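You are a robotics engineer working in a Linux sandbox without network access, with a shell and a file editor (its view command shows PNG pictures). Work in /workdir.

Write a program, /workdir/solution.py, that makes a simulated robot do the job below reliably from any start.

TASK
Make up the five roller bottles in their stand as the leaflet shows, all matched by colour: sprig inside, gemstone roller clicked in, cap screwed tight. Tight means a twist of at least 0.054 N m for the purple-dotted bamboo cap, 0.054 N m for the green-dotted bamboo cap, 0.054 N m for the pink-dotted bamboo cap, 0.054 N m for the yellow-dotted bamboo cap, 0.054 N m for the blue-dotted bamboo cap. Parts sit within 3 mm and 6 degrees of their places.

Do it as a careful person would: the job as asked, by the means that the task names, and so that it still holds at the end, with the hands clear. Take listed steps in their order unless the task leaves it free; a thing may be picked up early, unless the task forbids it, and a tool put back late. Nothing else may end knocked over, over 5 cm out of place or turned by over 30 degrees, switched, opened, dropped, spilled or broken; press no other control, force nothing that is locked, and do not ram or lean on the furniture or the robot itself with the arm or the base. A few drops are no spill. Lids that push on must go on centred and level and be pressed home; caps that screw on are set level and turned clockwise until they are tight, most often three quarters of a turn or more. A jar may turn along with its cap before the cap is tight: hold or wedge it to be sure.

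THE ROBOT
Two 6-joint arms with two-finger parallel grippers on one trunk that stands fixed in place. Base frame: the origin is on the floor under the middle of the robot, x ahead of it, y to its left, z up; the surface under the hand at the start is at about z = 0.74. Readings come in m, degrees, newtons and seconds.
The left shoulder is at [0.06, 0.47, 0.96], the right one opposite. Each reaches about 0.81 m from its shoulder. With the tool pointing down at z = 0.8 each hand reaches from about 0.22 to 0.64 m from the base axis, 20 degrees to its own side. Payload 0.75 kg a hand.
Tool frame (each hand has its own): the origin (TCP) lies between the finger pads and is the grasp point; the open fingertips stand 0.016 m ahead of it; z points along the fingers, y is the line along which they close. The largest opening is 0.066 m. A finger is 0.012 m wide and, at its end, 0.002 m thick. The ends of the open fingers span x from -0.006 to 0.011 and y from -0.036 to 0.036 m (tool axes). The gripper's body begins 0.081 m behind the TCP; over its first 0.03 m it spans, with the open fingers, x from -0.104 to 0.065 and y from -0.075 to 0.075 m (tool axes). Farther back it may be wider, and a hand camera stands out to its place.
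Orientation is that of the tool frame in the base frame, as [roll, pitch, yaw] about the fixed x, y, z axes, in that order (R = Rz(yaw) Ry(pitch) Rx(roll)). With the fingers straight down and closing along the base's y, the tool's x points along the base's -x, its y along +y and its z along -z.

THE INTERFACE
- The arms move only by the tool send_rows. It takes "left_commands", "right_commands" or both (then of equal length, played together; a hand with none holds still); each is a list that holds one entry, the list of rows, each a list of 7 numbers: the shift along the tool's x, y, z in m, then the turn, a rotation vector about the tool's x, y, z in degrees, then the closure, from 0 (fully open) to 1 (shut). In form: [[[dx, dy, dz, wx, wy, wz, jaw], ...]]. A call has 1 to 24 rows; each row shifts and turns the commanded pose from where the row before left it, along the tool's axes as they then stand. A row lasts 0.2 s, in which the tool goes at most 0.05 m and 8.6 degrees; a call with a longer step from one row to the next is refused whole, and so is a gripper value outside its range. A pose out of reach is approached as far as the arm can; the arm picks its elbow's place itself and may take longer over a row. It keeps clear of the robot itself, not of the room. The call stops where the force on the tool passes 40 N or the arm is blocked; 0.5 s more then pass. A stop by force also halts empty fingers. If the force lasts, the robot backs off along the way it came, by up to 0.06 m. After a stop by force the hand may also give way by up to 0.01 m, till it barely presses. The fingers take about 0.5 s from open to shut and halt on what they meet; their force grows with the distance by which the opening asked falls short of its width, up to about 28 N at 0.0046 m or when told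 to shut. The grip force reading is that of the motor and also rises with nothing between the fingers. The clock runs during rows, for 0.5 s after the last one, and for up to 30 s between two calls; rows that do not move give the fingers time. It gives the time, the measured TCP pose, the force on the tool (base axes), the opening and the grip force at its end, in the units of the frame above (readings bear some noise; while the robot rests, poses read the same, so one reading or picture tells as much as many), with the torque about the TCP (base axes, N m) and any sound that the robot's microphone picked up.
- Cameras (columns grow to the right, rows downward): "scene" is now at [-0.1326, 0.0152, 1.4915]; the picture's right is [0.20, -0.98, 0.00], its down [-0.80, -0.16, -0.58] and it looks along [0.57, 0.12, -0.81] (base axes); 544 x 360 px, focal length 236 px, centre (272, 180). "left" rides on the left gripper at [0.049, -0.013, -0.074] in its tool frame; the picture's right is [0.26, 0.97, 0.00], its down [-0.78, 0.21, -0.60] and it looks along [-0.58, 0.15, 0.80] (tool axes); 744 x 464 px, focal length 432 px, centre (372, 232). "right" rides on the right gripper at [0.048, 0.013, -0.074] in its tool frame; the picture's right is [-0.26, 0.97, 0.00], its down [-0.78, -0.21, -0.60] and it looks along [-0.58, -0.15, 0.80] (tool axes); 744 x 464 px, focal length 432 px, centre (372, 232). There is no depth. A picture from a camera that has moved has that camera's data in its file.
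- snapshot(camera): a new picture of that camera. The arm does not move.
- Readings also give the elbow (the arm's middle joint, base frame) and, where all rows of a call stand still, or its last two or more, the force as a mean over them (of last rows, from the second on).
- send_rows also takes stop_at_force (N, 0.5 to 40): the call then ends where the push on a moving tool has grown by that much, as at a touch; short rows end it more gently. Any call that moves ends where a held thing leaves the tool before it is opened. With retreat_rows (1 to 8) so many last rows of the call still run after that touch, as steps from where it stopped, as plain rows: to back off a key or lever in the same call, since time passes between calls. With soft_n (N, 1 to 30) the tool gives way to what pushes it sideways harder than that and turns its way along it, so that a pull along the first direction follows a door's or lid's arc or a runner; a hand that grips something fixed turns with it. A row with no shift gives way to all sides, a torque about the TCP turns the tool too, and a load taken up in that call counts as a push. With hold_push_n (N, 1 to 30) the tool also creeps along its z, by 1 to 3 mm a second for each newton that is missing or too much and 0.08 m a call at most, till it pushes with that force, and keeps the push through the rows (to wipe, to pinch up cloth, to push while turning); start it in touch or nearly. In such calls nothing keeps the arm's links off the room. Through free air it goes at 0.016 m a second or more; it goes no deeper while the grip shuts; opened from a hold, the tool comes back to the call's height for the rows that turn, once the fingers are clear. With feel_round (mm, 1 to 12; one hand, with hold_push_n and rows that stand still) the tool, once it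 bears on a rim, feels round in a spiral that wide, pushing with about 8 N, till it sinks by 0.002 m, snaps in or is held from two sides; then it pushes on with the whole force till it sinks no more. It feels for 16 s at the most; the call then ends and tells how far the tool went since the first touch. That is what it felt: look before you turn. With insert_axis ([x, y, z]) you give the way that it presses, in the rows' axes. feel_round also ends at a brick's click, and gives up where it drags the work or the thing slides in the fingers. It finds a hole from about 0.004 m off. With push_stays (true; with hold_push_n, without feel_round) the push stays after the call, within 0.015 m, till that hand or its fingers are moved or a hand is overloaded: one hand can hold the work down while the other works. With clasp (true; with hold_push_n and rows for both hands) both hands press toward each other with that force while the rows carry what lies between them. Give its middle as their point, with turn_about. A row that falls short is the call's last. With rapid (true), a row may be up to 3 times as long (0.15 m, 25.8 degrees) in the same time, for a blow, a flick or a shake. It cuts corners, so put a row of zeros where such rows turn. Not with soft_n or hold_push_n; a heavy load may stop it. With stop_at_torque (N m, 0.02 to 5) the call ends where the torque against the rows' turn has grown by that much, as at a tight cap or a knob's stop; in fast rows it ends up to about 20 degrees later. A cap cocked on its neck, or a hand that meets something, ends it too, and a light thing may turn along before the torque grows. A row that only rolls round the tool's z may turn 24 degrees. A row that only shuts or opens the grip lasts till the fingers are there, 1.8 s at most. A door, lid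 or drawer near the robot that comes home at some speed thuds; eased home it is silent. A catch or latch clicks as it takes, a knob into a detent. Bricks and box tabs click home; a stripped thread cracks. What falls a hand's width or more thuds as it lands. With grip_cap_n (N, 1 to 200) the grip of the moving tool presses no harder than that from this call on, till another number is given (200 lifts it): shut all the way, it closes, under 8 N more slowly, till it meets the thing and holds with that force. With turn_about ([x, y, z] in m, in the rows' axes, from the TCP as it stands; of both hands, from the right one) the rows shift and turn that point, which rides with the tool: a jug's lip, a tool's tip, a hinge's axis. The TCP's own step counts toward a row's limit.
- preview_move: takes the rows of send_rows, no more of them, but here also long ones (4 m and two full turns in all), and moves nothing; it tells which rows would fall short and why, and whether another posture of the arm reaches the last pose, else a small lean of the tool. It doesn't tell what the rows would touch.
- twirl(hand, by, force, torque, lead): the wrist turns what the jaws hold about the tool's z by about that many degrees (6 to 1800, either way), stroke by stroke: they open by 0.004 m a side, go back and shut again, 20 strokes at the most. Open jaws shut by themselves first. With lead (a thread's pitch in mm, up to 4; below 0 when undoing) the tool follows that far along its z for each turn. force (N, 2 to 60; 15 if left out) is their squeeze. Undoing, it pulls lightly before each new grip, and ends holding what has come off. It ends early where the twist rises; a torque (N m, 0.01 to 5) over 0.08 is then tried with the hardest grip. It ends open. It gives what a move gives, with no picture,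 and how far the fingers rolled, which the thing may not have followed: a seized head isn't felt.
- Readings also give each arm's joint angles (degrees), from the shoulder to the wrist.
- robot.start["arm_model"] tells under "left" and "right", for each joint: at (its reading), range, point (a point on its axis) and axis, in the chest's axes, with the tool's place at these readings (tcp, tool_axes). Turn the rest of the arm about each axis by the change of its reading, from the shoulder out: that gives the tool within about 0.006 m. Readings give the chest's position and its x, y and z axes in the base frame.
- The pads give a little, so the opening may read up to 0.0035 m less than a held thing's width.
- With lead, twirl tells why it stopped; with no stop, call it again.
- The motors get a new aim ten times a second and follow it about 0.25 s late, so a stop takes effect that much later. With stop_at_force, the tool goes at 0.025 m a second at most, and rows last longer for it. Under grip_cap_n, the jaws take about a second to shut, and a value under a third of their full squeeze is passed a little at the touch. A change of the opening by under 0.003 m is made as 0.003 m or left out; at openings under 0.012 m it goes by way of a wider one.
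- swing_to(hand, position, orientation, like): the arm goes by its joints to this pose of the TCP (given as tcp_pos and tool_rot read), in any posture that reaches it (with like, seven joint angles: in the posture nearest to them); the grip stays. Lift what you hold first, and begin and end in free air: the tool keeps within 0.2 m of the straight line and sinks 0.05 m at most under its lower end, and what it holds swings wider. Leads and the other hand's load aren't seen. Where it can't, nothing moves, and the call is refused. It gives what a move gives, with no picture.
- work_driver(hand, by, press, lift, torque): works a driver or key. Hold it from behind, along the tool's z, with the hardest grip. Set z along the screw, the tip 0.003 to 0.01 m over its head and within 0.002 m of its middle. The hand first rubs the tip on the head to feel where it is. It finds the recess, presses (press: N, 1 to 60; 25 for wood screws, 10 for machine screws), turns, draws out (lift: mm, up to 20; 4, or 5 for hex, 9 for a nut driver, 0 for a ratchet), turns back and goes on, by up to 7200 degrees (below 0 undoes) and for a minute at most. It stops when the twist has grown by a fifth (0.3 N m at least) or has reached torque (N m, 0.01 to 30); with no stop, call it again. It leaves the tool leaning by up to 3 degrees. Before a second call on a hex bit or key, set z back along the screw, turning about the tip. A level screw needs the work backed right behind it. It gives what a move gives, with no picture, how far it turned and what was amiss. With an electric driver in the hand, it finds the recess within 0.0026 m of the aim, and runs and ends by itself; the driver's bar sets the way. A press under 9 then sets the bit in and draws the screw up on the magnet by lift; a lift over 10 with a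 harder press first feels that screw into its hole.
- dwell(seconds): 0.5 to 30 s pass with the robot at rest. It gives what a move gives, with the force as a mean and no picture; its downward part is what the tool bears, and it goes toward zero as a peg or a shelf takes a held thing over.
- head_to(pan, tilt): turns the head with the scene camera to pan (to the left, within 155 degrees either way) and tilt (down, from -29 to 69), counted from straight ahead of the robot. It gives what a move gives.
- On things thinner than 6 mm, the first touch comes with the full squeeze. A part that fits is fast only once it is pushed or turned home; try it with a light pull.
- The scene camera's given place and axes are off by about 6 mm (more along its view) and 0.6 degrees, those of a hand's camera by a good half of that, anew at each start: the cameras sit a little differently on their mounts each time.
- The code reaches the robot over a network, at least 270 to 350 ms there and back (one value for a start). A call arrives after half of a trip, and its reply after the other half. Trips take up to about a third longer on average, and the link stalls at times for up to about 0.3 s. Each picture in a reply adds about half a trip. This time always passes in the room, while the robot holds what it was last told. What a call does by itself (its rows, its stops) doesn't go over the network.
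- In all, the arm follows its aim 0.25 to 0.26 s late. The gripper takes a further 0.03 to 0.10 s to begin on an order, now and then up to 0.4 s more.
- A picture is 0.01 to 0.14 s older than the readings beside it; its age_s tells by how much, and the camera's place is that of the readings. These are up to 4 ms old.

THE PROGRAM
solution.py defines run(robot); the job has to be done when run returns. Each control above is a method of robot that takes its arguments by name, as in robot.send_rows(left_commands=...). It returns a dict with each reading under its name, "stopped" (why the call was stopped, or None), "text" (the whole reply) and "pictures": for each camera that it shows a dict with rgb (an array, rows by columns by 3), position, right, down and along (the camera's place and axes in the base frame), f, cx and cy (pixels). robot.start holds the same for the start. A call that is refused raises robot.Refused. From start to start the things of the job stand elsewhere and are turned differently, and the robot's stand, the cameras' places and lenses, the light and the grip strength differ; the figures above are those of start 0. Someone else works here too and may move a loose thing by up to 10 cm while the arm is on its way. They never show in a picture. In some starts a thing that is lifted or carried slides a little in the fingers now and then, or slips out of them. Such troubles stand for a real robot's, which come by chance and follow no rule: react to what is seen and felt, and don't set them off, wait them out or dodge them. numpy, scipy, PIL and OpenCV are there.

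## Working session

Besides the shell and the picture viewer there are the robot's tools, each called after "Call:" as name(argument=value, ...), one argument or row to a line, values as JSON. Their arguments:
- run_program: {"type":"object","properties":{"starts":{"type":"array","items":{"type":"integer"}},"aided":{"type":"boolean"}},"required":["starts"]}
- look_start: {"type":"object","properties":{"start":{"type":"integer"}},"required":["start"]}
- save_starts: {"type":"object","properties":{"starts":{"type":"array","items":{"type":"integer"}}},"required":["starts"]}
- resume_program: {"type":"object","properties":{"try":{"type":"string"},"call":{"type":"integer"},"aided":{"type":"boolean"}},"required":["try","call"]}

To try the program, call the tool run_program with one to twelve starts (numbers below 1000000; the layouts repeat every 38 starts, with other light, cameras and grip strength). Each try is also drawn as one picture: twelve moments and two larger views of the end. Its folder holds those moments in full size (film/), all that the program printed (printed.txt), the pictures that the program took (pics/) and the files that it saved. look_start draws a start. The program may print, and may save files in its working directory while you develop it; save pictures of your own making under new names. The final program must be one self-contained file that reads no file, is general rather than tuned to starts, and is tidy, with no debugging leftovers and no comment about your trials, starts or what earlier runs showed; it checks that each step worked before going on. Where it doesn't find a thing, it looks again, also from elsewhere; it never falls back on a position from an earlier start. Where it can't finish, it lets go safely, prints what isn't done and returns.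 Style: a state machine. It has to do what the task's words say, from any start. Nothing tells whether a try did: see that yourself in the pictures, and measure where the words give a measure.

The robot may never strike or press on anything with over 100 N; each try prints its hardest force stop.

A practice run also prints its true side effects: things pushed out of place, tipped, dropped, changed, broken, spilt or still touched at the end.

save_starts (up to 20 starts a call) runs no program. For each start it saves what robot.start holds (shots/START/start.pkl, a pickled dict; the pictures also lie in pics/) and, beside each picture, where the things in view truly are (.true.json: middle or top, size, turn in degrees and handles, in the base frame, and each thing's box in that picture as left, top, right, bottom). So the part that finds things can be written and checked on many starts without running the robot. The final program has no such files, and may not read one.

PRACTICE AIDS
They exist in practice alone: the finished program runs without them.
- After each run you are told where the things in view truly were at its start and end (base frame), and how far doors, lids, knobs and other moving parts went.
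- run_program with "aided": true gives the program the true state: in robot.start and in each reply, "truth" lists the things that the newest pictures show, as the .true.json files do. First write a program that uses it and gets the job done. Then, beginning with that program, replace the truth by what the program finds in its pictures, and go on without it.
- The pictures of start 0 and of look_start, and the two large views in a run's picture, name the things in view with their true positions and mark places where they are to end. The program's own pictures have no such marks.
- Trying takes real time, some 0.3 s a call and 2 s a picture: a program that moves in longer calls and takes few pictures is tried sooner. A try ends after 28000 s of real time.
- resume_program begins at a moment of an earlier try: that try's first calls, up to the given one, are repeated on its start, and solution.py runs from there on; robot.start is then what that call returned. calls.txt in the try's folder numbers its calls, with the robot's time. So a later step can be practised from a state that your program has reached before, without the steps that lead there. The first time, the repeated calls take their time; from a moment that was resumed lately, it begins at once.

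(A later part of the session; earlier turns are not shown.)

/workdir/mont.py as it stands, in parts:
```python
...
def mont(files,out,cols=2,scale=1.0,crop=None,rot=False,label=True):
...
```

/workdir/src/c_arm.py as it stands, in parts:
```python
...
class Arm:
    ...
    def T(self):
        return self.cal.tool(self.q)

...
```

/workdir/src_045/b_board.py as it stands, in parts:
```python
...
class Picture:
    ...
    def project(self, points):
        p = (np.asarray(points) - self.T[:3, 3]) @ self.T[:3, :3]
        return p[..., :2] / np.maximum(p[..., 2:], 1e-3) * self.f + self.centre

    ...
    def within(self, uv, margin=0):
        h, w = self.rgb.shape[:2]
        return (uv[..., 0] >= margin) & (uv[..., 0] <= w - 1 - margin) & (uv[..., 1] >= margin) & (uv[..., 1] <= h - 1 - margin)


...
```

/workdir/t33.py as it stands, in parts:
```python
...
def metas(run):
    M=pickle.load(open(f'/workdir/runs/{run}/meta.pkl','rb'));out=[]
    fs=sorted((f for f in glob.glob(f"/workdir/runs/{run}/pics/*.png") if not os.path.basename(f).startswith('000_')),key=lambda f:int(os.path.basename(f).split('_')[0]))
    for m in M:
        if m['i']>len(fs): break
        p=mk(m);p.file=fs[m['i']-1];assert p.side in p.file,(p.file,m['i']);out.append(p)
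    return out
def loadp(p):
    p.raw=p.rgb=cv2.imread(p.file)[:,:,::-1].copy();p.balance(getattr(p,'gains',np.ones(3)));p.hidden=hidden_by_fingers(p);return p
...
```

Call:
run_program(
  starts=[8,23,18,4,1019,1021,1037,13,7,36,10,9],
  aided=true,
)

```text
start 8: the program ran to its end; ended at 2987 s after 1842 calls; force stops 0; side effects: none; picture: runs/046_start8/film.png
truly, at the start (base frame, m): lavender roller bottle middle [0.502, 0.33, 0.793], turned 62.0 degrees; lavender sprig middle [0.4, 0.279, 0.78], turned -90.0 degrees; rosemary roller bottle middle [0.552, 0.339, 0.793], turned 3.0 degrees; rosemary sprig middle [0.4, 0.171, 0.78], turned -90.0 degrees; heather roller bottle middle [0.56, 0.2, 0.793], turned -88.0 degrees; heather sprig middle [0.4, 0.243, 0.78], turned -90.0 degrees; goldenrod roller bottle middle [0.443, 0.192, 0.793], turned 46.0 degrees; goldenrod sprig middle [0.4, 0.315, 0.78], turned -90.0 degrees; cornflower roller bottle middle [0.606, 0.235, 0.793], turned -177.0 degrees; cornflower sprig middle [0.4, 0.207, 0.78], turned -90.0 degrees; purple-dotted bamboo cap middle [0.603, -0.127, 0.76], turned 60.0 degrees; jade roller ball middle [0.351, -0.149, 0.756], turned 112.0 degrees; green-dotted bamboo cap middle [0.609, -0.233, 0.76], turned 73.0 degrees; pink-dotted bamboo cap middle [0.439, -0.254, 0.761], turned 80.0 degrees; citrine roller ball middle [0.302, -0.268, 0.747], turned 172.0 degrees; yellow-dotted bamboo cap middle [0.545, -0.149, 0.761], turned 84.0 degrees
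truly, at the end (base frame, m): heather roller bottle middle [0.516, 0.04, 0.799], turned -141.0 degrees; heather sprig middle [0.516, 0.041, 0.789], turned 142.0 degrees; goldenrod roller bottle middle [0.515, -0.005, 0.799], turned -138.0 degrees; goldenrod sprig middle [0.515, -0.005, 0.789], turned 110.0 degrees; cornflower roller bottle middle [0.514, -0.051, 0.799], turned 67.0 degrees; cornflower sprig middle [0.514, -0.052, 0.789], turned 107.0 degrees; purple-dotted bamboo cap middle [0.516, 0.131, 0.846], turned -114.0 degrees; green-dotted bamboo cap middle [0.516, 0.086, 0.846], turned -103.0 degrees; pink-dotted bamboo cap middle [0.516, 0.04, 0.846], turned -4.0 degrees; yellow-dotted bamboo cap middle [0.515, -0.005, 0.846], turned -41.0 degrees; blue-dotted bamboo cap middle [0.514, -0.051, 0.846], turned -18.0 degrees; candle cup middle [0.58, 0.495, 0.766], turned -90.0 degrees; cream candle middle [0.57, 0.648, 0.799], turned -90.0 degrees; drip dish middle [0.58, 0.57, 0.756], turned -90.0 degrees
All five bottles are made up.

start 23: the program ran to its end; ended at 4968 s after 2598 calls; force stops 0; side effects: none; picture: runs/046_start23/film.png
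truly, at the start (base frame, m): lavender roller bottle middle [0.451, 0.286, 0.793], turned 1.0 degrees; lavender sprig middle [0.4, 0.279, 0.78], turned -90.0 degrees; rosemary roller bottle middle [0.544, 0.308, 0.793], turned -51.0 degrees; heather roller bottle middle [0.579, 0.113, 0.793], turned 48.0 degrees; heather sprig middle [0.4, 0.243, 0.78], turned -90.0 degrees; goldenrod roller bottle middle [0.479, 0.243, 0.793], turned 42.0 degrees; goldenrod sprig middle [0.4, 0.315, 0.78], turned -90.0 degrees; cornflower roller bottle middle [0.649, 0.231, 0.777], turned -125.0 degrees; cornflower sprig middle [0.4, 0.207, 0.78], turned -90.0 degrees; amethyst roller ball middle [0.445, -0.108, 0.756], turned 42.0 degrees; purple-dotted bamboo cap middle [0.534, -0.124, 0.761], turned -14.0 degrees; jade roller ball middle [0.311, -0.177, 0.747], turned -41.0 degrees; green-dotted bamboo cap middle [0.54, -0.283, 0.76], turned 120.0 degrees; rose quartz roller ball middle [0.3, -0.125, 0.747], turned -53.0 degrees; pink-dotted bamboo cap middle [0.417, -0.276, 0.761], turned 97.0 degrees; citrine roller ball middle [0.361, -0.049, 0.756], turned -130.0 degrees
truly, at the end (base frame, m): lavender roller bottle middle [0.519, 0.127, 0.799], turned 61.0 degrees; lavender sprig middle [0.519, 0.126, 0.79], turned -125.0 degrees; rosemary roller bottle middle [0.519, 0.081, 0.799], turned -119.0 degrees; rosemary sprig middle [0.518, 0.079, 0.79], turned -32.0 degrees; heather roller bottle middle [0.519, 0.036, 0.799], turned -18.0 degrees; heather sprig middle [0.518, 0.037, 0.79], turned -16.0 degrees; goldenrod roller bottle middle [0.518, -0.011, 0.799], turned -96.0 degrees; goldenrod sprig middle [0.518, -0.011, 0.789], turned 85.0 degrees; cornflower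 roller bottle middle [0.649, 0.231, 0.777], turned -124.0 degrees; purple-dotted bamboo cap middle [0.519, 0.127, 0.846], turned -21.0 degrees; green-dotted bamboo cap middle [0.519, 0.081, 0.846], turned -113.0 degrees; pink-dotted bamboo cap middle [0.519, 0.036, 0.846], turned -33.0 degrees; citrine roller ball middle [0.518, -0.011, 0.846], turned -114.0 degrees; yellow-dotted bamboo cap middle [0.564, -0.191, 0.764], turned -91.0 degrees; blue-dotted bamboo cap middle [0.49, -0.155, 0.764], turned -90.0 degrees; candle cup middle [0.58, 0.495, 0.766], turned -90.0 degrees
pick (purple cap): it isn't where it was
Not done: the blue bottle isn't in the stand; the blue sprig isn't in its bottle; the blue roller isn't clicked in; the yellow cap isn't screwed tight; the blue cap isn't screwed tight.

start 18: the program ran to its end; ended at 3358 s after 1948 calls; force stops 0; side effects: none; picture: runs/046_start18/film.png
truly, at the start (base frame, m): lavender roller bottle middle [0.449, 0.306, 0.752], turned 4.0 degrees; lavender sprig middle [0.4, 0.179, 0.78], turned -90.0 degrees; rosemary roller bottle middle [0.605, 0.199, 0.793], turned -100.0 degrees; rosemary sprig middle [0.4, 0.071, 0.78], turned -90.0 degrees; heather roller bottle middle [0.587, 0.074, 0.793], turned -72.0 degrees; heather sprig middle [0.4, 0.143, 0.78], turned -90.0 degrees; goldenrod roller bottle middle [0.458, 0.153, 0.793], turned -126.0 degrees; goldenrod sprig middle [0.4, 0.215, 0.78], turned -90.0 degrees; cornflower roller bottle middle [0.574, 0.126, 0.793], turned 96.0 degrees; cornflower sprig middle [0.4, 0.107, 0.78], turned -90.0 degrees; purple-dotted bamboo cap middle [0.597, -0.209, 0.76], turned -5.0 degrees; jade roller ball middle [0.351, -0.107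, 0.756], turned 180.0 degrees; green-dotted bamboo cap middle [0.569, -0.35, 0.761], turned 94.0 degrees; rose quartz roller ball middle [0.444, 0.026, 0.756], turned 46.0 degrees; pink-dotted bamboo cap middle [0.436, -0.339, 0.761], turned 80.0 degrees; yellow-dotted bamboo cap middle [0.534, -0.259, 0.761], turned 57.0 degrees
truly, at the end (base frame, m): lavender roller bottle middle [0.516, 0.026, 0.799], turned 133.0 degrees; lavender sprig middle [0.516, 0.027, 0.79], turned -146.0 degrees; rosemary roller bottle middle [0.515, -0.018, 0.799], turned -171.0 degrees; rosemary sprig middle [0.515, -0.019, 0.789], turned -71.0 degrees; heather roller bottle middle [0.514, -0.065, 0.799], turned -82.0 degrees; heather sprig middle [0.515, -0.067, 0.79], turned -57.0 degrees; goldenrod roller bottle middle [0.514, -0.11, 0.799], turned -76.0 degrees; goldenrod sprig middle [0.513, -0.11, 0.789], turned -72.0 degrees; cornflower roller bottle middle [0.514, -0.157, 0.799], turned 12.0 degrees; cornflower sprig middle [0.514, -0.157, 0.789], turned 167.0 degrees; purple-dotted bamboo cap middle [0.516, 0.026, 0.846], turned -9.0 degrees; green-dotted bamboo cap middle [0.515, -0.018, 0.846], turned -36.0 degrees; rose quartz roller ball middle [0.514, -0.065, 0.846], turned 128.0 degrees; pink-dotted bamboo cap middle [0.514, -0.065, 0.846], turned -23.0 degrees; yellow-dotted bamboo cap middle [0.514, -0.11, 0.846], turned -19.0 degrees; blue-dotted bamboo cap middle [0.514, -0.157, 0.846], turned 68.0 degrees
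insert (pink bottle): it doesn't go down
All five bottles are made up.

start 4: the program ran to its end; ended at 3172 s after 1831 calls; force stops 0; side effects: none; picture: runs/046_start4/film.png
truly, at the start (base frame, m): lavender roller bottle middle [0.426, 0.357, 0.793], turned -15.0 degrees; lavender sprig middle [0.35, 0.329, 0.78], turned -90.0 degrees; rosemary roller bottle middle [0.539, 0.39, 0.793], turned 92.0 degrees; heather roller bottle middle [0.538, 0.262, 0.793], turned 115.0 degrees; goldenrod roller bottle middle [0.44, 0.275, 0.793], turned -77.0 degrees; goldenrod sprig middle [0.35, 0.365, 0.78], turned -90.0 degrees; cornflower roller bottle middle [0.505, 0.318, 0.793], turned 101.0 degrees; amethyst roller ball middle [0.546, -0.175, 0.756], turned 65.0 degrees; purple-dotted bamboo cap middle [0.552, -0.063, 0.76], turned 65.0 degrees; jade roller ball middle [0.357, -0.256, 0.747], turned -90.0 degrees; green-dotted bamboo cap middle [0.543, -0.279, 0.752], turned -91.0 degrees; pink-dotted bamboo cap middle [0.404, -0.22, 0.761], turned -14.0 degrees; citrine roller ball middle [0.4, 0.128, 0.756], turned 103.0 degrees; yellow-dotted bamboo cap middle [0.5, -0.132, 0.761], turned 108.0 degrees; blue-dotted bamboo cap middle [0.47, -0.073, 0.761], turned -130.0 degrees; roller bottle stand middle [0.465, 0.085, 0.763], turned -90.0 degrees
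truly, at the end (base frame, m): lavender roller bottle middle [0.469, 0.178, 0.799], turned 41.0 degrees; lavender sprig middle [0.47, 0.178, 0.789], turned -103.0 degrees; rosemary roller bottle middle [0.469, 0.132, 0.799], turned 14.0 degrees; rosemary sprig middle [0.469, 0.131, 0.79], turned 25.0 degrees; heather roller bottle middle [0.468, 0.086, 0.799], turned 44.0 degrees; heather sprig middle [0.468, 0.084, 0.789], turned 2.0 degrees; goldenrod roller bottle middle [0.468, 0.039, 0.799], turned -34.0 degrees; goldenrod sprig middle [0.469, 0.039, 0.789], turned -31.0 degrees; cornflower roller bottle middle [0.467, -0.006, 0.799], turned 130.0 degrees; cornflower sprig middle [0.467, -0.006, 0.789], turned -41.0 degrees; purple-dotted bamboo cap middle [0.469, 0.178, 0.846], turned 136.0 degrees; green-dotted bamboo cap middle [0.469, 0.132, 0.846], turned -169.0 degrees; pink-dotted bamboo cap middle [0.468, 0.086, 0.846], turned 26.0 degrees; yellow-dotted bamboo cap middle [0.468, 0.039, 0.846], turned -26.0 degrees; blue-dotted bamboo cap middle [0.467, -0.006, 0.846], turned 12.0 degrees; candle cup middle [0.53, 0.545, 0.766], turned -90.0 degrees
pick (yellow roller): it isn't where it was
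All five bottles are made up.

start 1019: the program ran to its end; ended at 3311 s after 1961 calls; force stops 0; side effects: none; picture: runs/046_start1019/film.png
truly, at the start (base frame, m): lavender roller bottle middle [0.495, 0.285, 0.793], turned -110.0 degrees; lavender sprig middle [0.4, 0.279, 0.78], turned -90.0 degrees; rosemary roller bottle middle [0.587, 0.301, 0.793], turned 49.0 degrees; rosemary sprig middle [0.4, 0.171, 0.78], turned -90.0 degrees; heather roller bottle middle [0.606, 0.187, 0.793], turned -63.0 degrees; heather sprig middle [0.4, 0.243, 0.78], turned -90.0 degrees; goldenrod roller bottle middle [0.496, 0.236, 0.793], turned -119.0 degrees; goldenrod sprig middle [0.4, 0.315, 0.78], turned -90.0 degrees; cornflower roller bottle middle [0.606, 0.24, 0.793], turned -41.0 degrees; cornflower sprig middle [0.4, 0.207, 0.78], turned -90.0 degrees; amethyst roller ball middle [0.34, -0.007, 0.756], turned 179.0 degrees; purple-dotted bamboo cap middle [0.614, -0.116, 0.76], turned 46.0 degrees; green-dotted bamboo cap middle [0.605, -0.279, 0.76], turned -41.0 degrees; rose quartz roller ball middle [0.532, -0.296, 0.747], turned -62.0 degrees; pink-dotted bamboo cap middle [0.452, -0.234, 0.761], turned 3.0 degrees; citrine roller ball middle [0.644, -0.209, 0.747], turned -120.0 degrees
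truly, at the end (base frame, m): lavender roller bottle middle [0.518, 0.128, 0.799], turned -48.0 degrees; rosemary roller bottle middle [0.518, 0.083, 0.799], turned -19.0 degrees; heather roller bottle middle [0.517, 0.037, 0.799], turned -115.0 degrees; heather sprig middle [0.517, 0.037, 0.79], turned -48.0 degrees; goldenrod roller bottle middle [0.516, -0.009, 0.799], turned 75.0 degrees; goldenrod sprig middle [0.517, -0.008, 0.79], turned 4.0 degrees; cornflower roller bottle middle [0.515, -0.055, 0.799], turned -78.0 degrees; cornflower sprig middle [0.514, -0.057, 0.79], turned -24.0 degrees; purple-dotted bamboo cap middle [0.518, 0.128, 0.846], turned -106.0 degrees; green-dotted bamboo cap middle [0.518, 0.083, 0.846], turned -126.0 degrees; pink-dotted bamboo cap middle [0.517, 0.037, 0.846], turned -25.0 degrees; yellow-dotted bamboo cap middle [0.516, -0.009, 0.846], turned 1.0 degrees; blue-dotted bamboo cap middle [0.515, -0.055, 0.846], turned 53.0 degrees; candle cup middle [0.58, 0.495, 0.766], turned -90.0 degrees; cream candle middle [0.57, 0.648, 0.799], turned -90.0 degrees; drip dish middle [0.58, 0.57, 0.756], turned -90.0 degrees
insert (pink roller): it doesn't go in
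All five bottles are made up.

start 1021: the program ran to its end; ended at 2661 s after 1678 calls; force stops 0; side effects: none; picture: runs/046_start1021/film.png
truly, at the start (base frame, m): lavender roller bottle middle [0.461, 0.16, 0.784], turned 149.0 degrees; lavender sprig middle [0.35, 0.029, 0.78], turned -90.0 degrees; rosemary roller bottle middle [0.484, 0.078, 0.793], turned 92.0 degrees; rosemary sprig middle [0.35, -0.079, 0.78], turned -90.0 degrees; heather roller bottle middle [0.51, -0.05, 0.793], turned -88.0 degrees; heather sprig middle [0.35, -0.007, 0.78], turned -90.0 degrees; goldenrod roller bottle middle [0.46, -0.006, 0.793], turned -25.0 degrees; goldenrod sprig middle [0.35, 0.065, 0.78], turned -90.0 degrees; cornflower roller bottle middle [0.52, 0.005, 0.793], turned -66.0 degrees; cornflower sprig middle [0.35, -0.043, 0.78], turned -90.0 degrees; purple-dotted bamboo cap middle [0.544, -0.403, 0.761], turned -58.0 degrees; green-dotted bamboo cap middle [0.482, -0.51, 0.761], turned -21.0 degrees; pink-dotted bamboo cap middle [0.425, -0.459, 0.761], turned -66.0 degrees; citrine roller ball middle [0.393, -0.102, 0.756], turned -12.0 degrees; yellow-dotted bamboo cap middle [0.495, -0.436, 0.761], turned 3.0 degrees; blue-dotted bamboo cap middle [0.406, -0.36, 0.761], turned -56.0 degrees
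truly, at the end (base frame, m): lavender roller bottle middle [0.467, -0.124, 0.799], turned -17.0 degrees; lavender sprig middle [0.467, -0.125, 0.79], turned -132.0 degrees; rosemary roller bottle middle [0.466, -0.172, 0.799], turned -107.0 degrees; heather roller bottle middle [0.466, -0.217, 0.799], turned 72.0 degrees; goldenrod roller bottle middle [0.465, -0.263, 0.799], turned 135.0 degrees; goldenrod sprig middle [0.465, -0.262, 0.789], turned -178.0 degrees; cornflower roller bottle middle [0.464, -0.31, 0.799], turned 76.0 degrees; cornflower sprig middle [0.465, -0.31, 0.789], turned -171.0 degrees; purple-dotted bamboo cap middle [0.467, -0.124, 0.846], turned -143.0 degrees; jade roller ball middle [0.466, -0.172, 0.846], turned -148.0 degrees; green-dotted bamboo cap middle [0.466, -0.172, 0.846], turned 52.0 degrees; pink-dotted bamboo cap middle [0.466, -0.217, 0.846], turned 3.0 degrees; citrine roller ball middle [0.465, -0.263, 0.846], turned -88.0 degrees; yellow-dotted bamboo cap middle [0.465, -0.263, 0.846], turned 93.0 degrees; blue-dotted bamboo cap middle [0.464, -0.31, 0.846], turned 75.0 degrees; green candle middle [0.52, 0.443, 0.799], turned -90.0 degrees
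All five bottles are made up.

start 1037: the program ran to its end; ended at 3250 s after 1991 calls; force stops 0; side effects: none; picture: runs/046_start1037/film.png
truly, at the start (base frame, m): lavender roller bottle middle [0.489, 0.402, 0.793], turned -8.0 degrees; lavender sprig middle [0.4, 0.379, 0.78], turned -90.0 degrees; rosemary roller bottle middle [0.582, 0.427, 0.793], turned 83.0 degrees; rosemary sprig middle [0.4, 0.271, 0.78], turned -90.0 degrees; heather roller bottle middle [0.582, 0.27, 0.793], turned 45.0 degrees; heather sprig middle [0.4, 0.343, 0.78], turned -90.0 degrees; goldenrod roller bottle middle [0.528, 0.304, 0.793], turned 130.0 degrees; goldenrod sprig middle [0.4, 0.415, 0.78], turned -90.0 degrees; cornflower roller bottle middle [0.611, 0.379, 0.793], turned -57.0 degrees; cornflower sprig middle [0.4, 0.307, 0.78], turned -90.0 degrees; amethyst roller ball middle [0.451, 0.172, 0.756], turned -102.0 degrees; purple-dotted bamboo cap middle [0.587, -0.027, 0.761], turned -45.0 degrees; jade roller ball middle [0.439, -0.134, 0.756], turned -91.0 degrees; green-dotted bamboo cap middle [0.549, -0.232, 0.752], turned -178.0 degrees; rose quartz roller ball middle [0.533, -0.083, 0.756], turned -74.0 degrees; pink-dotted bamboo cap middle [0.493, -0.201, 0.752], turned -91.0 degrees
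truly, at the end (base frame, m): lavender roller bottle middle [0.519, 0.227, 0.799], turned -146.0 degrees; lavender sprig middle [0.425, 0.1, 0.752], turned -61.0 degrees; rosemary roller bottle middle [0.519, 0.181, 0.799], turned -13.0 degrees; rosemary sprig middle [0.518, 0.182, 0.789], turned 69.0 degrees; heather roller bottle middle [0.517, 0.134, 0.799], turned -16.0 degrees; heather sprig middle [0.516, 0.133, 0.79], turned 126.0 degrees; goldenrod roller bottle middle [0.517, 0.089, 0.799], turned 74.0 degrees; goldenrod sprig middle [0.515, 0.089, 0.79], turned 82.0 degrees; cornflower roller bottle middle [0.518, 0.043, 0.799], turned -117.0 degrees; cornflower sprig middle [0.517, 0.043, 0.789], turned 38.0 degrees; amethyst roller ball middle [0.451, 0.172, 0.756], turned -101.0 degrees; purple-dotted bamboo cap middle [0.587, -0.027, 0.761], turned -45.0 degrees; green-dotted bamboo cap middle [0.519, 0.181, 0.846], turned 162.0 degrees; pink-dotted bamboo cap middle [0.517, 0.134, 0.846], turned -141.0 degrees; yellow-dotted bamboo cap middle [0.517, 0.089, 0.846], turned -78.0 degrees; blue-dotted bamboo cap middle [0.518, 0.043, 0.846], turned -53.0 degrees
pick (purple sprig): stopped in row 1 (left hand): the held thing left the tool; the commanded pose is now the measured one
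set_down (purple sprig): stopped in row 1 (left hand): the held thing left the tool; the commanded pose is now the measured one
pick (purple sprig): the fingers didn't get hold of it
Not done: the purple sprig isn't in its bottle; the purple roller isn't clicked in; the purple cap isn't screwed tight.

start 13: the program ran to its end; ended at 2998 s after 1824 calls; force stops 0; side effects: none; picture: runs/046_start13/film.png
truly, at the start (base frame, m): lavender roller bottle middle [0.484, 0.5, 0.752], turned 4.0 degrees; lavender sprig middle [0.4, 0.379, 0.78], turned -90.0 degrees; rosemary roller bottle middle [0.596, 0.435, 0.793], turned 49.0 degrees; rosemary sprig middle [0.4, 0.271, 0.78], turned -90.0 degrees; heather roller bottle middle [0.603, 0.288, 0.793], turned -20.0 degrees; heather sprig middle [0.4, 0.343, 0.78], turned -90.0 degrees; goldenrod roller bottle middle [0.49, 0.325, 0.793], turned -77.0 degrees; goldenrod sprig middle [0.4, 0.415, 0.78], turned -90.0 degrees; cornflower roller bottle middle [0.555, 0.375, 0.793], turned 77.0 degrees; cornflower sprig middle [0.4, 0.307, 0.78], turned -90.0 degrees; purple-dotted bamboo cap middle [0.56, -0.03, 0.764], turned -90.0 degrees; jade roller ball middle [0.334, -0.198, 0.747], turned -122.0 degrees; green-dotted bamboo cap middle [0.597, -0.172, 0.761], turned -53.0 degrees; rose quartz roller ball middle [0.401, 0.158, 0.756], turned 163.0 degrees; pink-dotted bamboo cap middle [0.499, -0.058, 0.761], turned 37.0 degrees; citrine roller ball middle [0.349, 0.019, 0.756], turned -109.0 degrees
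truly, at the end (base frame, m): lavender roller bottle middle [0.525, 0.226, 0.799], turned 116.0 degrees; lavender sprig middle [0.525, 0.225, 0.79], turned -91.0 degrees; rosemary roller bottle middle [0.525, 0.179, 0.799], turned -40.0 degrees; rosemary sprig middle [0.526, 0.179, 0.789], turned -3.0 degrees; heather roller bottle middle [0.523, 0.133, 0.799], turned -106.0 degrees; heather sprig middle [0.523, 0.133, 0.789], turned -71.0 degrees; goldenrod roller bottle middle [0.522, 0.088, 0.799], turned -26.0 degrees; goldenrod sprig middle [0.522, 0.09, 0.79], turned 25.0 degrees; cornflower roller bottle middle [0.522, 0.042, 0.799], turned 13.0 degrees; cornflower sprig middle [0.523, 0.042, 0.79], turned -33.0 degrees; purple-dotted bamboo cap middle [0.525, 0.226, 0.846], turned -151.0 degrees; green-dotted bamboo cap middle [0.525, 0.179, 0.846], turned -146.0 degrees; pink-dotted bamboo cap middle [0.523, 0.133, 0.846], turned 79.0 degrees; yellow-dotted bamboo cap middle [0.522, 0.088, 0.846], turned -135.0 degrees; blue-dotted bamboo cap middle [0.522, 0.042, 0.846], turned 11.0 degrees; candle cup middle [0.58, 0.595, 0.766], turned -90.0 degrees
insert (purple sprig): it slipped out of the fingers
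All five bottles are made up.

start 7: the program ran to its end; ended at 3394 s after 2046 calls; force stops 0; side effects: none; picture: runs/046_start7/film.png
truly, at the start (base frame, m): lavender roller bottle middle [0.483, 0.424, 0.793], turned 63.0 degrees; lavender sprig middle [0.4, 0.379, 0.78], turned -90.0 degrees; rosemary roller bottle middle [0.535, 0.407, 0.793], turned 84.0 degrees; rosemary sprig middle [0.4, 0.271, 0.78], turned -90.0 degrees; heather roller bottle middle [0.575, 0.231, 0.793], turned -2.0 degrees; heather sprig middle [0.4, 0.343, 0.78], turned -90.0 degrees; goldenrod roller bottle middle [0.461, 0.339, 0.793], turned -35.0 degrees; goldenrod sprig middle [0.4, 0.415, 0.78], turned -90.0 degrees; cornflower roller bottle middle [0.57, 0.355, 0.793], turned -66.0 degrees; cornflower sprig middle [0.4, 0.307, 0.78], turned -90.0 degrees; purple-dotted bamboo cap middle [0.552, -0.046, 0.76], turned -3.0 degrees; green-dotted bamboo cap middle [0.549, -0.121, 0.761], turned 98.0 degrees; pink-dotted bamboo cap middle [0.495, -0.115, 0.764], turned -90.0 degrees; citrine roller ball middle [0.629, -0.197, 0.747], turned 46.0 degrees; yellow-dotted bamboo cap middle [0.593, -0.095, 0.761], turned 153.0 degrees; blue-dotted bamboo cap middle [0.451, -0.05, 0.761], turned -129.0 degrees
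truly, at the end (base frame, m): lavender roller bottle middle [0.518, 0.232, 0.799], turned 104.0 degrees; lavender sprig middle [0.517, 0.232, 0.79], turned -23.0 degrees; rosemary roller bottle middle [0.518, 0.186, 0.799], turned 73.0 degrees; rosemary sprig middle [0.518, 0.186, 0.789], turned 43.0 degrees; heather roller bottle middle [0.516, 0.14, 0.799], turned -68.0 degrees; heather sprig middle [0.515, 0.14, 0.789], turned 48.0 degrees; goldenrod roller bottle middle [0.516, 0.095, 0.799], turned 9.0 degrees; goldenrod sprig middle [0.516, 0.096, 0.789], turned -120.0 degrees; cornflower roller bottle middle [0.514, 0.049, 0.799], turned -138.0 degrees; cornflower sprig middle [0.514, 0.049, 0.789], turned 22.0 degrees; purple-dotted bamboo cap middle [0.518, 0.232, 0.846], turned 162.0 degrees; green-dotted bamboo cap middle [0.518, 0.186, 0.846], turned 27.0 degrees; pink-dotted bamboo cap middle [0.516, 0.14, 0.846], turned -27.0 degrees; yellow-dotted bamboo cap middle [0.516, 0.095, 0.846], turned -84.0 degrees; blue-dotted bamboo cap middle [0.514, 0.049, 0.846], turned -63.0 degrees; candle cup middle [0.58, 0.595, 0.766], turned -90.0 degrees
All five bottles are made up.

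start 36: the program ran to its end; ended at 3065 s after 1872 calls; force stops 0; side effects: none; picture: runs/046_start36/film.png
truly, at the start (base frame, m): lavender roller bottle middle [0.506, 0.375, 0.793], turned 12.0 degrees; rosemary roller bottle middle [0.61, 0.389, 0.793], turned -36.0 degrees; heather roller bottle middle [0.532, 0.258, 0.793], turned -31.0 degrees; goldenrod roller bottle middle [0.476, 0.308, 0.793], turned 85.0 degrees; cornflower roller bottle middle [0.551, 0.313, 0.793], turned -63.0 degrees; amethyst roller ball middle [0.379, -0.28, 0.747], turned -143.0 degrees; purple-dotted bamboo cap middle [0.536, -0.093, 0.76], turned 84.0 degrees; jade roller ball middle [0.455, -0.271, 0.747], turned -76.0 degrees; green-dotted bamboo cap middle [0.594, -0.263, 0.752], turned -162.0 degrees; pink-dotted bamboo cap middle [0.53, -0.273, 0.752], turned -60.0 degrees; yellow-dotted bamboo cap middle [0.602, -0.111, 0.761], turned 64.0 degrees; blue-dotted bamboo cap middle [0.485, -0.071, 0.761], turned 3.0 degrees; blue work board middle [0.475, 0.085, 0.753], turned -90.0 degrees; roller bottle stand middle [0.515, 0.085, 0.763], turned -90.0 degrees; candle cup middle [0.58, 0.545, 0.766], turned -90.0 degrees; candle cup middle [0.66, 0.545, 0.766], turned -90.0 degrees
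truly, at the end (base frame, m): lavender roller bottle middle [0.52, 0.179, 0.799], turned 45.0 degrees; rosemary roller bottle middle [0.519, 0.133, 0.799], turned -110.0 degrees; rosemary sprig middle [0.52, 0.133, 0.79], turned 108.0 degrees; heather roller bottle middle [0.519, 0.088, 0.799], turned -91.0 degrees; heather sprig middle [0.519, 0.086, 0.79], turned -14.0 degrees; goldenrod roller bottle middle [0.518, 0.042, 0.799], turned 137.0 degrees; goldenrod sprig middle [0.519, 0.043, 0.789], turned 113.0 degrees; cornflower roller bottle middle [0.519, -0.004, 0.799], turned -52.0 degrees; cornflower sprig middle [0.519, -0.006, 0.79], turned -29.0 degrees; purple-dotted bamboo cap middle [0.52, 0.179, 0.846], turned 116.0 degrees; green-dotted bamboo cap middle [0.519, 0.133, 0.846], turned -166.0 degrees; pink-dotted bamboo cap middle [0.519, 0.088, 0.846], turned 70.0 degrees; yellow-dotted bamboo cap middle [0.518, 0.042, 0.846], turned -51.0 degrees; blue-dotted bamboo cap middle [0.519, -0.004, 0.846], turned 26.0 degrees; candle cup middle [0.58, 0.545, 0.766], turned -90.0 degrees
pick (yellow roller): it isn't where it was
All five bottles are made up.

start 10: the program ran to its end; ended at 5190 s after 2675 calls; force stops 0; side effects: none; picture: runs/046_start10/film.png
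truly, at the start (base frame, m): lavender roller bottle middle [0.462, 0.314, 0.793], turned 164.0 degrees; rosemary roller bottle middle [0.582, 0.405, 0.752], turned -178.0 degrees; heather roller bottle middle [0.61, 0.154, 0.793], turned 153.0 degrees; goldenrod roller bottle middle [0.483, 0.202, 0.793], turned 109.0 degrees; cornflower roller bottle middle [0.57, 0.255, 0.793], turned -66.0 degrees; amethyst roller ball middle [0.375, -0.016, 0.756], turned -141.0 degrees; purple-dotted bamboo cap middle [0.56, -0.13, 0.764], turned -90.0 degrees; jade roller ball middle [0.375, -0.268, 0.756], turned -150.0 degrees; green-dotted bamboo cap middle [0.57, -0.304, 0.751], turned -105.0 degrees; rose quartz roller ball middle [0.3, -0.145, 0.747], turned -127.0 degrees; pink-dotted bamboo cap middle [0.458, -0.195, 0.761], turned 25.0 degrees; yellow-dotted bamboo cap middle [0.605, -0.149, 0.76], turned -56.0 degrees; blue-dotted bamboo cap middle [0.487, -0.115, 0.761], turned -6.0 degrees; blue work board middle [0.475, 0.035, 0.753], turned -90.0 degrees; roller bottle stand middle [0.515, 0.035, 0.763], turned -90.0 degrees; candle cup middle [0.58, 0.495, 0.766], turned -90.0 degrees
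truly, at the end (base frame, m): lavender roller bottle middle [0.517, 0.128, 0.799], turned -25.0 degrees; lavender sprig middle [0.519, 0.127, 0.79], turned 89.0 degrees; rosemary roller bottle middle [0.516, 0.081, 0.799], turned 107.0 degrees; rosemary sprig middle [0.517, 0.082, 0.79], turned 105.0 degrees; heather roller bottle middle [0.517, 0.035, 0.799], turned 140.0 degrees; heather sprig middle [0.517, 0.036, 0.79], turned 98.0 degrees; goldenrod roller bottle middle [0.517, -0.009, 0.799], turned 74.0 degrees; goldenrod sprig middle [0.516, -0.009, 0.789], turned 65.0 degrees; cornflower roller bottle middle [0.516, -0.055, 0.799], turned -75.0 degrees; cornflower sprig middle [0.514, -0.054, 0.79], turned 129.0 degrees; purple-dotted bamboo cap middle [0.517, 0.128, 0.846], turned -81.0 degrees; green-dotted bamboo cap middle [0.516, 0.081, 0.846], turned 12.0 degrees; pink-dotted bamboo cap middle [0.458, -0.195, 0.761], turned 25.0 degrees; yellow-dotted bamboo cap middle [0.517, -0.009, 0.846], turned 159.0 degrees; blue-dotted bamboo cap middle [0.516, -0.055, 0.846], turned -84.0 degrees; candle cup middle [0.58, 0.495, 0.766], turned -90.0 degrees
pick (pink roller): it isn't where it was
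Not done: the pink roller isn't clicked in; the pink cap isn't screwed tight.

start 9: the program ran to its end; ended at 2982 s after 1812 calls; force stops 0; side effects: none; picture: runs/046_start9/film.png
truly, at the start (base frame, m): lavender roller bottle middle [0.389, 0.427, 0.793], turned 5.0 degrees; rosemary roller bottle middle [0.432, 0.513, 0.751], turned 180.0 degrees; heather roller bottle middle [0.485, 0.261, 0.793], turned 4.0 degrees; goldenrod roller bottle middle [0.381, 0.305, 0.793], turned 40.0 degrees; cornflower roller bottle middle [0.498, 0.335, 0.793], turned 66.0 degrees; amethyst roller ball middle [0.41, -0.009, 0.756], turned 41.0 degrees; purple-dotted bamboo cap middle [0.481, -0.055, 0.761], turned 94.0 degrees; green-dotted bamboo cap middle [0.474, -0.209, 0.755], turned -112.0 degrees; rose quartz roller ball middle [0.541, -0.017, 0.747], turned -28.0 degrees; pink-dotted bamboo cap middle [0.396, -0.148, 0.761], turned -44.0 degrees; yellow-dotted bamboo cap middle [0.453, -0.134, 0.761], turned -12.0 degrees; lapis roller ball middle [0.558, -0.15, 0.747], turned 25.0 degrees; blue-dotted bamboo cap middle [0.406, -0.095, 0.761], turned -14.0 degrees; roller bottle stand middle [0.415, 0.135, 0.763], turned -90.0 degrees; blue work board middle [0.375, 0.135, 0.753], turned -90.0 degrees; candle cup middle [0.48, 0.595, 0.766], turned -90.0 degrees
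truly, at the end (base frame, m): lavender roller bottle middle [0.419, 0.229, 0.799], turned -79.0 degrees; heather roller bottle middle [0.419, 0.138, 0.799], turned -76.0 degrees; heather sprig middle [0.419, 0.138, 0.789], turned -25.0 degrees; goldenrod roller bottle middle [0.42, 0.091, 0.799], turned 76.0 degrees; goldenrod sprig middle [0.42, 0.091, 0.789], turned -53.0 degrees; cornflower roller bottle middle [0.42, 0.044, 0.799], turned 105.0 degrees; cornflower sprig middle [0.42, 0.044, 0.789], turned -9.0 degrees; purple-dotted bamboo cap middle [0.419, 0.229, 0.846], turned 136.0 degrees; green-dotted bamboo cap middle [0.419, 0.183, 0.846], turned -135.0 degrees; pink-dotted bamboo cap middle [0.419, 0.138, 0.846], turned 159.0 degrees; yellow-dotted bamboo cap middle [0.42, 0.091, 0.846], turned -63.0 degrees; blue-dotted bamboo cap middle [0.42, 0.044, 0.846], turned 9.0 degrees; candle cup middle [0.48, 0.595, 0.766], turned -90.0 degrees; candle cup middle [0.56, 0.595, 0.766], turned -90.0 degrees; drip dish middle [0.48, 0.67, 0.756], turned -90.0 degrees; roller bottle stand middle [0.415, 0.137, 0.763], turned -90.0 degrees
All five bottles are made up.
```

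```bash
cd /workdir; grep -n "TROUBLE\|ASTRAY\|MOVED\|Trace\|second look.*False\| TEXT" runs/046_start*/log.txt | grep -v "heard: a click\|heard: a snap\|snap" | sed 's/runs.046_start//; s/.log.txt//' | cut -c1-190 | head -70
```

```text
10:271:805  TROUBLE it isn't where it was | w 23.6 [-171.5 -182.6 58.4] [ 51.2  24.4 108.1   6.2  46.1 -84.9]
10:379:1161  MOVED lapis roller ball since 1160 [79.0 -359.0 -2.0] -> [79.0 -361.0 9.0] 95
10:381:1162  MOVED lapis roller ball since 1161 [79.0 -361.0 9.0] -> [78.0 -360.0 70.0] 95
10:382:1163  MOVED lapis roller ball since 1162 [78.0 -360.0 70.0] -> [-114.0 -65.0 68.0] 105
10:383:1164  MOVED lapis roller ball since 1163 [-114.0 -65.0 68.0] -> [-105.0 -74.0 34.0] 105
10:385:1166  MOVED lapis roller ball since 1165 [-105.0 -74.0 34.0] -> [-111.0 -71.0 18.0] 105
10:386:1167  MOVED lapis roller ball since 1166 [-111.0 -71.0 18.0] -> [-109.0 -72.0 13.0] 105
10:576:1780  MOVED yellow-dotted bamboo cap since 1779 [129.0 -183.0 11.0] -> [129.0 -181.0 26.0] 91
10:578:1781  MOVED yellow-dotted bamboo cap since 1780 [129.0 -181.0 26.0] -> [129.0 -181.0 67.0] 91
10:579:1782  MOVED yellow-dotted bamboo cap since 1781 [129.0 -181.0 67.0] -> [40.0 -209.0 73.0] 90
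10:580:1783  MOVED yellow-dotted bamboo cap since 1782 [40.0 -209.0 73.0] -> [40.0 -213.0 39.0] 90
10:582:1785  MOVED yellow-dotted bamboo cap since 1784 [40.0 -213.0 38.0] -> [39.0 -209.0 19.0] 90
10:800:2629  MOVED goldenrod roller bottle since 2628 [44.0 -48.0 50.0] -> [44.0 -48.0 55.0] 2
10:801:2630  MOVED goldenrod roller bottle since 2629 [44.0 -48.0 55.0] -> [45.0 -47.0 50.0] 0
1019:210:576  MOVED citrine roller ball since 575 [169.0 -244.0 -2.0] -> [231.0 -303.0 -2.0] 94
1019:291:848  TROUBLE it doesn't go in | w 12.9 [42.4 8.5 132.2] [ 41.9  37.7  76.3  13.9  28.6 153. ]
1019:500:1475  MOVED lapis roller ball since 1463 [31.0 -88.0 98.0] -> [40.0 -91.0 97.0] 0
1019:545:1606  MOVED blue-dotted bamboo cap since 1115 [-28.0 -170.0 12.0] -> [40.0 -91.0 97.0] 0
1021:343:939  MOVED lapis roller ball since 923 [-51.0 -35.0 35.0] -> [-50.0 -35.0 7.0] 94
1037:198:536  TROUBLE stopped in row 1 (left hand): the held thing left the tool; the commanded pose is now the measured one | w 6.6 [-75.1 240.9 65.6] [ 25.3  27.4 105.6 -19.9  68.  143.2]
1037:203:551  TROUBLE stopped in row 1 (left hand): the held thing left the tool; the commanded pose is now the measured one | w 6.2 [-74.9 242.4 63.2] [ 25.2  27.3 106.2 -20.3  66.9 143.1]
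1037:286:936  TROUBLE the fingers didn't get hold of it | w 11.4 [-90.9 -70.5 16.2] [  50.8   48.1   72.2    0.4   61.3 -127.8]
13:199:516  TROUBLE it slipped out of the fingers | w 7.0 [47.3 93.7 181.6] [ 28.1  20.8  90.6   1.6  44.3 -18.9]
13:281:750  MOVED lapis roller ball since 642 [-24.0 -342.0 -2.0] -> [48.0 -91.0 97.0] 0
13:408:1044  MOVED green-dotted bamboo cap since 1043 [122.0 -307.0 12.0] -> [123.0 -306.0 24.0] 91
13:410:1045  MOVED green-dotted bamboo cap since 1044 [123.0 -306.0 24.0] -> [122.0 -305.0 70.0] 91
13:411:1046  MOVED green-dotted bamboo cap since 1045 [122.0 -305.0 70.0] -> [-83.0 -72.0 68.0] 91
13:412:1047  MOVED green-dotted bamboo cap since 1046 [-83.0 -72.0 68.0] -> [-77.0 -72.0 39.0] 90
13:414:1049  MOVED green-dotted bamboo cap since 1048 [-78.0 -72.0 39.0] -> [-81.0 -71.0 23.0] 90
13:415:1050  MOVED green-dotted bamboo cap since 1049 [-81.0 -71.0 23.0] -> [-81.0 -70.0 18.0] 91
13:472:1236  MOVED blue-dotted bamboo cap since 1089 [48.0 -94.0 147.0] -> [46.0 -92.0 97.0] 0
18:85:220  TROUBLE it doesn't go down | w 22.6 [40.7 4.2 91.5] [48.4 52.9 60.5  1.7 19.   3.1]
18:317:882  ASTRAY [ 53.   23.5 102.9 -12.1  -0.9 -42.6] leg [ 53.   23.6 102.8  -5.9 -15.  -49.2] [ 53.   23.6 102.8  -5.9  15.  -49.2] [-66.1 54.9 165.8]
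18:399:1061  MOVED yellow-dotted bamboo cap since 1060 [60.0 -194.0 13.0] -> [61.0 -194.0 25.0] 89
18:401:1062  MOVED yellow-dotted bamboo cap since 1061 [61.0 -194.0 25.0] -> [60.0 -195.0 70.0] 89
18:402:1063  MOVED yellow-dotted bamboo cap since 1062 [60.0 -195.0 70.0] -> [57.0 -183.0 70.0] 91
18:403:1064  MOVED yellow-dotted bamboo cap since 1063 [57.0 -183.0 70.0] -> [71.0 -171.0 70.0] 90
18:404:1065  MOVED yellow-dotted bamboo cap since 1064 [71.0 -171.0 70.0] -> [70.0 -175.0 40.0] 90
18:406:1067  MOVED yellow-dotted bamboo cap since 1066 [70.0 -175.0 40.0] -> [69.0 -175.0 21.0] 90
18:420:1105  MOVED purple-dotted bamboo cap since 1104 [123.0 -144.0 11.0] -> [126.0 -142.0 27.0] 90
18:422:1106  MOVED purple-dotted bamboo cap since 1105 [126.0 -142.0 27.0] -> [125.0 -142.0 100.0] 91
18:423:1107  MOVED purple-dotted bamboo cap since 1106 [125.0 -142.0 100.0] -> [100.0 -138.0 103.0] 90
18:424:1108  MOVED purple-dotted bamboo cap since 1107 [100.0 -138.0 103.0] -> [101.0 -141.0 38.0] 90
18:426:1110  MOVED purple-dotted bamboo cap since 1109 [102.0 -141.0 38.0] -> [98.0 -141.0 21.0] 90
18:436:1139  MOVED purple-dotted bamboo cap since 1138 [100.0 -139.0 12.0] -> [100.0 -140.0 24.0] 91
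18:438:1140  MOVED purple-dotted bamboo cap since 1139 [100.0 -140.0 24.0] -> [100.0 -140.0 74.0] 91
18:439:1141  MOVED purple-dotted bamboo cap since 1140 [100.0 -140.0 74.0] -> [-17.0 -210.0 75.0] 90
18:440:1142  MOVED purple-dotted bamboo cap since 1141 [-17.0 -210.0 75.0] -> [-20.0 -211.0 40.0] 90
18:442:1144  MOVED purple-dotted bamboo cap since 1143 [-21.0 -211.0 39.0] -> [-20.0 -209.0 20.0] 90
23:106:260  ASTRAY [52.8 45.7 69.3 67.4  0.9 35.1] leg [53.1 45.9 69.4 74.1 15.  27.9] [ 53.1  45.9  69.4  74.1 -15.   27.9] [13.7 -130.1 171.3]
23:163:412  ASTRAY [52.8 46.7 68.7 84.5  1.6 17. ] leg [53.1 46.5 68.5 73.7 15.  28.1] [ 53.1  46.5  68.5  73.7 -15.   28.1] [12.4 -134.4 166.2]
23:226:568  ASTRAY [57.6 41.6 68.9 81.  -1.2 -9.5] leg [ 57.5  41.7  68.8  73.  -15.   -1. ] [57.5 41.7 68.8 73.  15.  -1. ] [-27.0 -162.6 228.4]
23:640:1800  TROUBLE it isn't where it was | w 32.6 [59.3 -167.9 72.2] [ 32.7  48.5  61.5   9.   60.3 -45.5]
23:650:1816  MOVED yellow-dotted bamboo cap since 1815 [95.0 -220.0 15.0] -> [89.0 -226.0 15.0] 0
36:235:619  TROUBLE it isn't where it was | w 24.0 [-135.2 -111.1 55.8] [  47.1   34.2  105.9   82.1   28.3 -119.6]
36:455:1262  MOVED blue-dotted bamboo cap since 1016 [10.0 -156.0 12.0] -> [46.0 -90.0 97.0] 0
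4:239:611  TROUBLE it isn't where it was | w 23.9 [-29.1 40.9 72.1] [ 51.2  34.3  87.4 -15.3  56.4  84.5]
4:397:1016  MOVED green-dotted bamboo cap since 1015 [117.0 -364.0 3.0] -> [118.0 -364.0 15.0] 89
4:399:1017  MOVED green-dotted bamboo cap since 1016 [118.0 -364.0 15.0] -> [119.0 -363.0 43.0] 89
4:400:1018  MOVED green-dotted bamboo cap since 1017 [119.0 -363.0 43.0] -> [39.0 -281.0 40.0] 90
4:402:1021  MOVED green-dotted bamboo cap since 1020 [39.0 -281.0 39.0] -> [41.0 -279.0 21.0] 90
4:403:1022  MOVED green-dotted bamboo cap since 1021 [41.0 -279.0 21.0] -> [39.0 -282.0 17.0] 90
4:417:1065  MOVED purple-dotted bamboo cap since 1064 [127.0 -148.0 11.0] -> [127.0 -147.0 22.0] 90
4:419:1066  MOVED purple-dotted bamboo cap since 1065 [127.0 -147.0 22.0] -> [127.0 -147.0 134.0] 90
4:420:1067  MOVED purple-dotted bamboo cap since 1066 [127.0 -147.0 134.0] -> [8.0 -135.0 128.0] 94
4:421:1068  MOVED purple-dotted bamboo cap since 1067 [8.0 -135.0 128.0] -> [-20.0 -141.0 131.0] 89
4:422:1069  MOVED purple-dotted bamboo cap since 1068 [-20.0 -141.0 131.0] -> [-19.0 -140.0 39.0] 90
4:424:1071  MOVED purple-dotted bamboo cap since 1070 [-19.0 -140.0 39.0] -> [-21.0 -142.0 17.0] 89
4:425:1072  MOVED purple-dotted bamboo cap since 1071 [-21.0 -142.0 17.0] -> [-19.0 -138.0 20.0] 89
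4:513:1361  MOVED blue-dotted bamboo cap since 950 [45.0 -158.0 12.0] -> [44.0 -91.0 97.0] 0
```

```bash
cd /workdir; grep -n "blue bottle\|yellow cap" runs/046_start23/log.txt | cut -c1-140 | head -50
```

```text
8:64   seen blue bottle [184.9 196.7 35.0] [ 0.  0. 10.] m 0.00  err [10.9 0.7 7.0] tilt 47
24:64   seen yellow cap [94.7 -219.6 15.0] [ 0.  0. 10.] m 0.32  err [-0.3 0.4 -0.0] tilt 0 (old)
99:247 VERIFY blue bottle t=367
101:252   seen blue bottle [46.0 -90.1 50.0] [ 0.  0. 10.] m 0.00  err [-128.0 -286.1 22.0] tilt 47 (old)
102:252   height blue bottle None
104:257   seen blue bottle [45.4 -90.4 50.0] [ 0.  0. 10.] m 0.01  err [-128.6 -286.4 22.0] tilt 47 (old)
105:257   height blue bottle None
108:264   seen blue bottle [48.1 -91.1 50.0] [ 0.  0. 10.] m 0.00  err [-125.9 -287.1 22.0] tilt 47
109:264   height blue bottle None
110:264 SURVEY blue bottle t=383
111:326   seen blue bottle [186.9 190.4 35.0] [ 0.  0. 10.] m 0.00  err [12.9 -5.6 7.0] tilt 47
127:326   seen yellow cap [95.2 -219.8 15.0] [ 0.  0. 10.] m 0.36  err [0.2 0.2 -0.0] tilt 0 (old)
129:326 VERIFY blue bottle t=474
131:329   seen blue bottle [33.2 -88.0 50.0] [ 0.  0. 10.] m 0.01  err [-140.8 -284.0 22.0] tilt 47
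132:329   height blue bottle None
134:334   seen blue bottle [45.3 -92.4 50.0] [ 0.  0. 10.] m 0.01  err [-128.7 -288.4 22.0] tilt 47
135:334   height blue bottle None
137:339   seen blue bottle [46.7 -92.1 50.0] [ 0.  0. 10.] m 0.00  err [-127.3 -288.1 22.0] tilt 47
138:339   height blue bottle None
139:339 SURVEY blue bottle t=492
140:399   seen blue bottle [185.8 195.9 35.0] [ 0.  0. 10.] m 0.00  err [11.8 -0.1 7.0] tilt 47
158:399 VERIFY blue bottle t=583
160:404   seen blue bottle [48.5 -90.5 50.0] [ 0.  0. 10.] m 0.00  err [-125.5 -286.5 22.0] tilt 47 (old)
161:404   height blue bottle None
165:416   seen blue bottle [48.8 -90.4 50.0] [ 0.  0. 10.] m 0.00  err [-125.2 -286.4 22.0] tilt 47
166:416   height blue bottle None
167:416 SURVEY blue bottle t=601
168:477   seen blue bottle [183.7 197.3 35.0] [ 0.  0. 10.] m 0.00  err [9.7 1.3 7.0] tilt 47
184:477   seen yellow cap [96.1 -219.3 12.2] [-0.6 -0.4 10. ] m 0.37  err [1.1 0.7 -2.8] tilt 0
186:477 VERIFY blue bottle t=693
188:480   seen blue bottle [40.6 -88.4 50.0] [ 0.  0. 10.] m 0.00  err [-133.4 -284.4 22.0] tilt 47
189:480   height blue bottle None
191:485   seen blue bottle [46.0 -88.9 50.0] [ 0.  0. 10.] m 0.00  err [-128.0 -284.9 22.0] tilt 47
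192:485   height blue bottle None
194:490   seen blue bottle [45.5 -90.0 50.0] [ 0.  0. 10.] m 0.00  err [-128.5 -286.0 22.0] tilt 47
195:490   height blue bottle None
196:490 SURVEY blue bottle t=711
197:550   seen blue bottle [186.7 190.9 35.0] [ 0.  0. 10.] m 0.00  err [12.7 -5.1 7.0] tilt 47
213:550   seen yellow cap [94.8 -219.7 15.0] [ 0.  0. 10.] m 0.38  err [-0.2 0.3 -0.0] tilt 0
214:550   seen yellow cap [-79.1 272.9 33.0] [ 0.  0. 10.] m 0.00  err [-174.1 492.9 18.0] tilt 0
215:550 VERIFY blue bottle t=803
217:555   seen blue bottle [59.4 -89.0 50.0] [ 0.  0. 10.] m 0.02  err [-114.6 -285.0 22.0] tilt 47 (old)
218:555   height blue bottle None
220:560   seen blue bottle [45.2 -91.3 50.0] [ 0.  0. 10.] m 0.01  err [-128.8 -287.3 22.0] tilt 47 (old)
221:560   height blue bottle None
223:565   seen blue bottle [45.6 -91.7 50.0] [ 0.  0. 10.] m 0.00  err [-128.4 -287.7 22.0] tilt 47
224:565   height blue bottle None
225:565 SURVEY blue bottle t=818
227:629   seen blue bottle [186.3 190.6 35.0] [ 0.  0. 10.] m 0.00  err [12.3 -5.4 7.0] tilt 47
243:629   seen yellow cap [94.8 -219.6 15.0] [ 0.  0. 10.] m 0.31  err [-0.2 0.4 -0.0] tilt 0 (old)
```

```bash
cd /workdir; cat > t59.py <<'EOF'
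from t33 import *
run=sys.argv[1];a,b=int(sys.argv[2]),int(sys.argv[3]);c=np.array([float(x) for x in sys.argv[4].split(',')])/1000;half=float(sys.argv[5])/1000 if len(sys.argv)>5 else .06;ims=[]
for p in metas(run):
    if a<=p.n<=b:
        uv=p.project(c[None])
        if not p.within(uv,10)[0]: continue
        loadp(p)
        if p.hidden[int(uv[0,1]),int(uv[0,0])]: continue
        h=int(half*p.f/np.linalg.norm(c-p.T[:3,3]));uv=uv[0].astype(int);im=cv2.copyMakeBorder(p.rgb[:,:,::-1].copy(),h,h,h,h,0)
        im=cv2.resize(im[uv[1]:uv[1]+2*h,uv[0]:uv[0]+2*h],(240,240));cv2.putText(im,'%d %s %d'%(p.n,p.state[:3],1000*np.linalg.norm(c-p.T[:3,3])),(3,14),0,.5,(0,255,255));ims.append(im)
mont(ims[:12],'v/a.png',6)
EOF
python t59.py 046_start23 0 64 174,196,28 65; cp v/a.png v/b.png;  python t59.py 046_start23 0 64 95,-220,15 35
```

```text
Traceback (most recent call last):
  File "/workdir/t59.py", line 6, in <module>
    if not p.within(uv,10)[0]: continue
           ~~~~~~~~^^^^^^^
  File "b_board", line 45, in within
AttributeError: 'Picture' object has no attribute 'rgb'
Traceback (most recent call last):
  File "/workdir/t59.py", line 6, in <module>
    if not p.within(uv,10)[0]: continue
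           ~~~~~~~~^^^^^^^
  File "b_board", line 45, in within
AttributeError: 'Picture' object has no attribute 'rgb'
```

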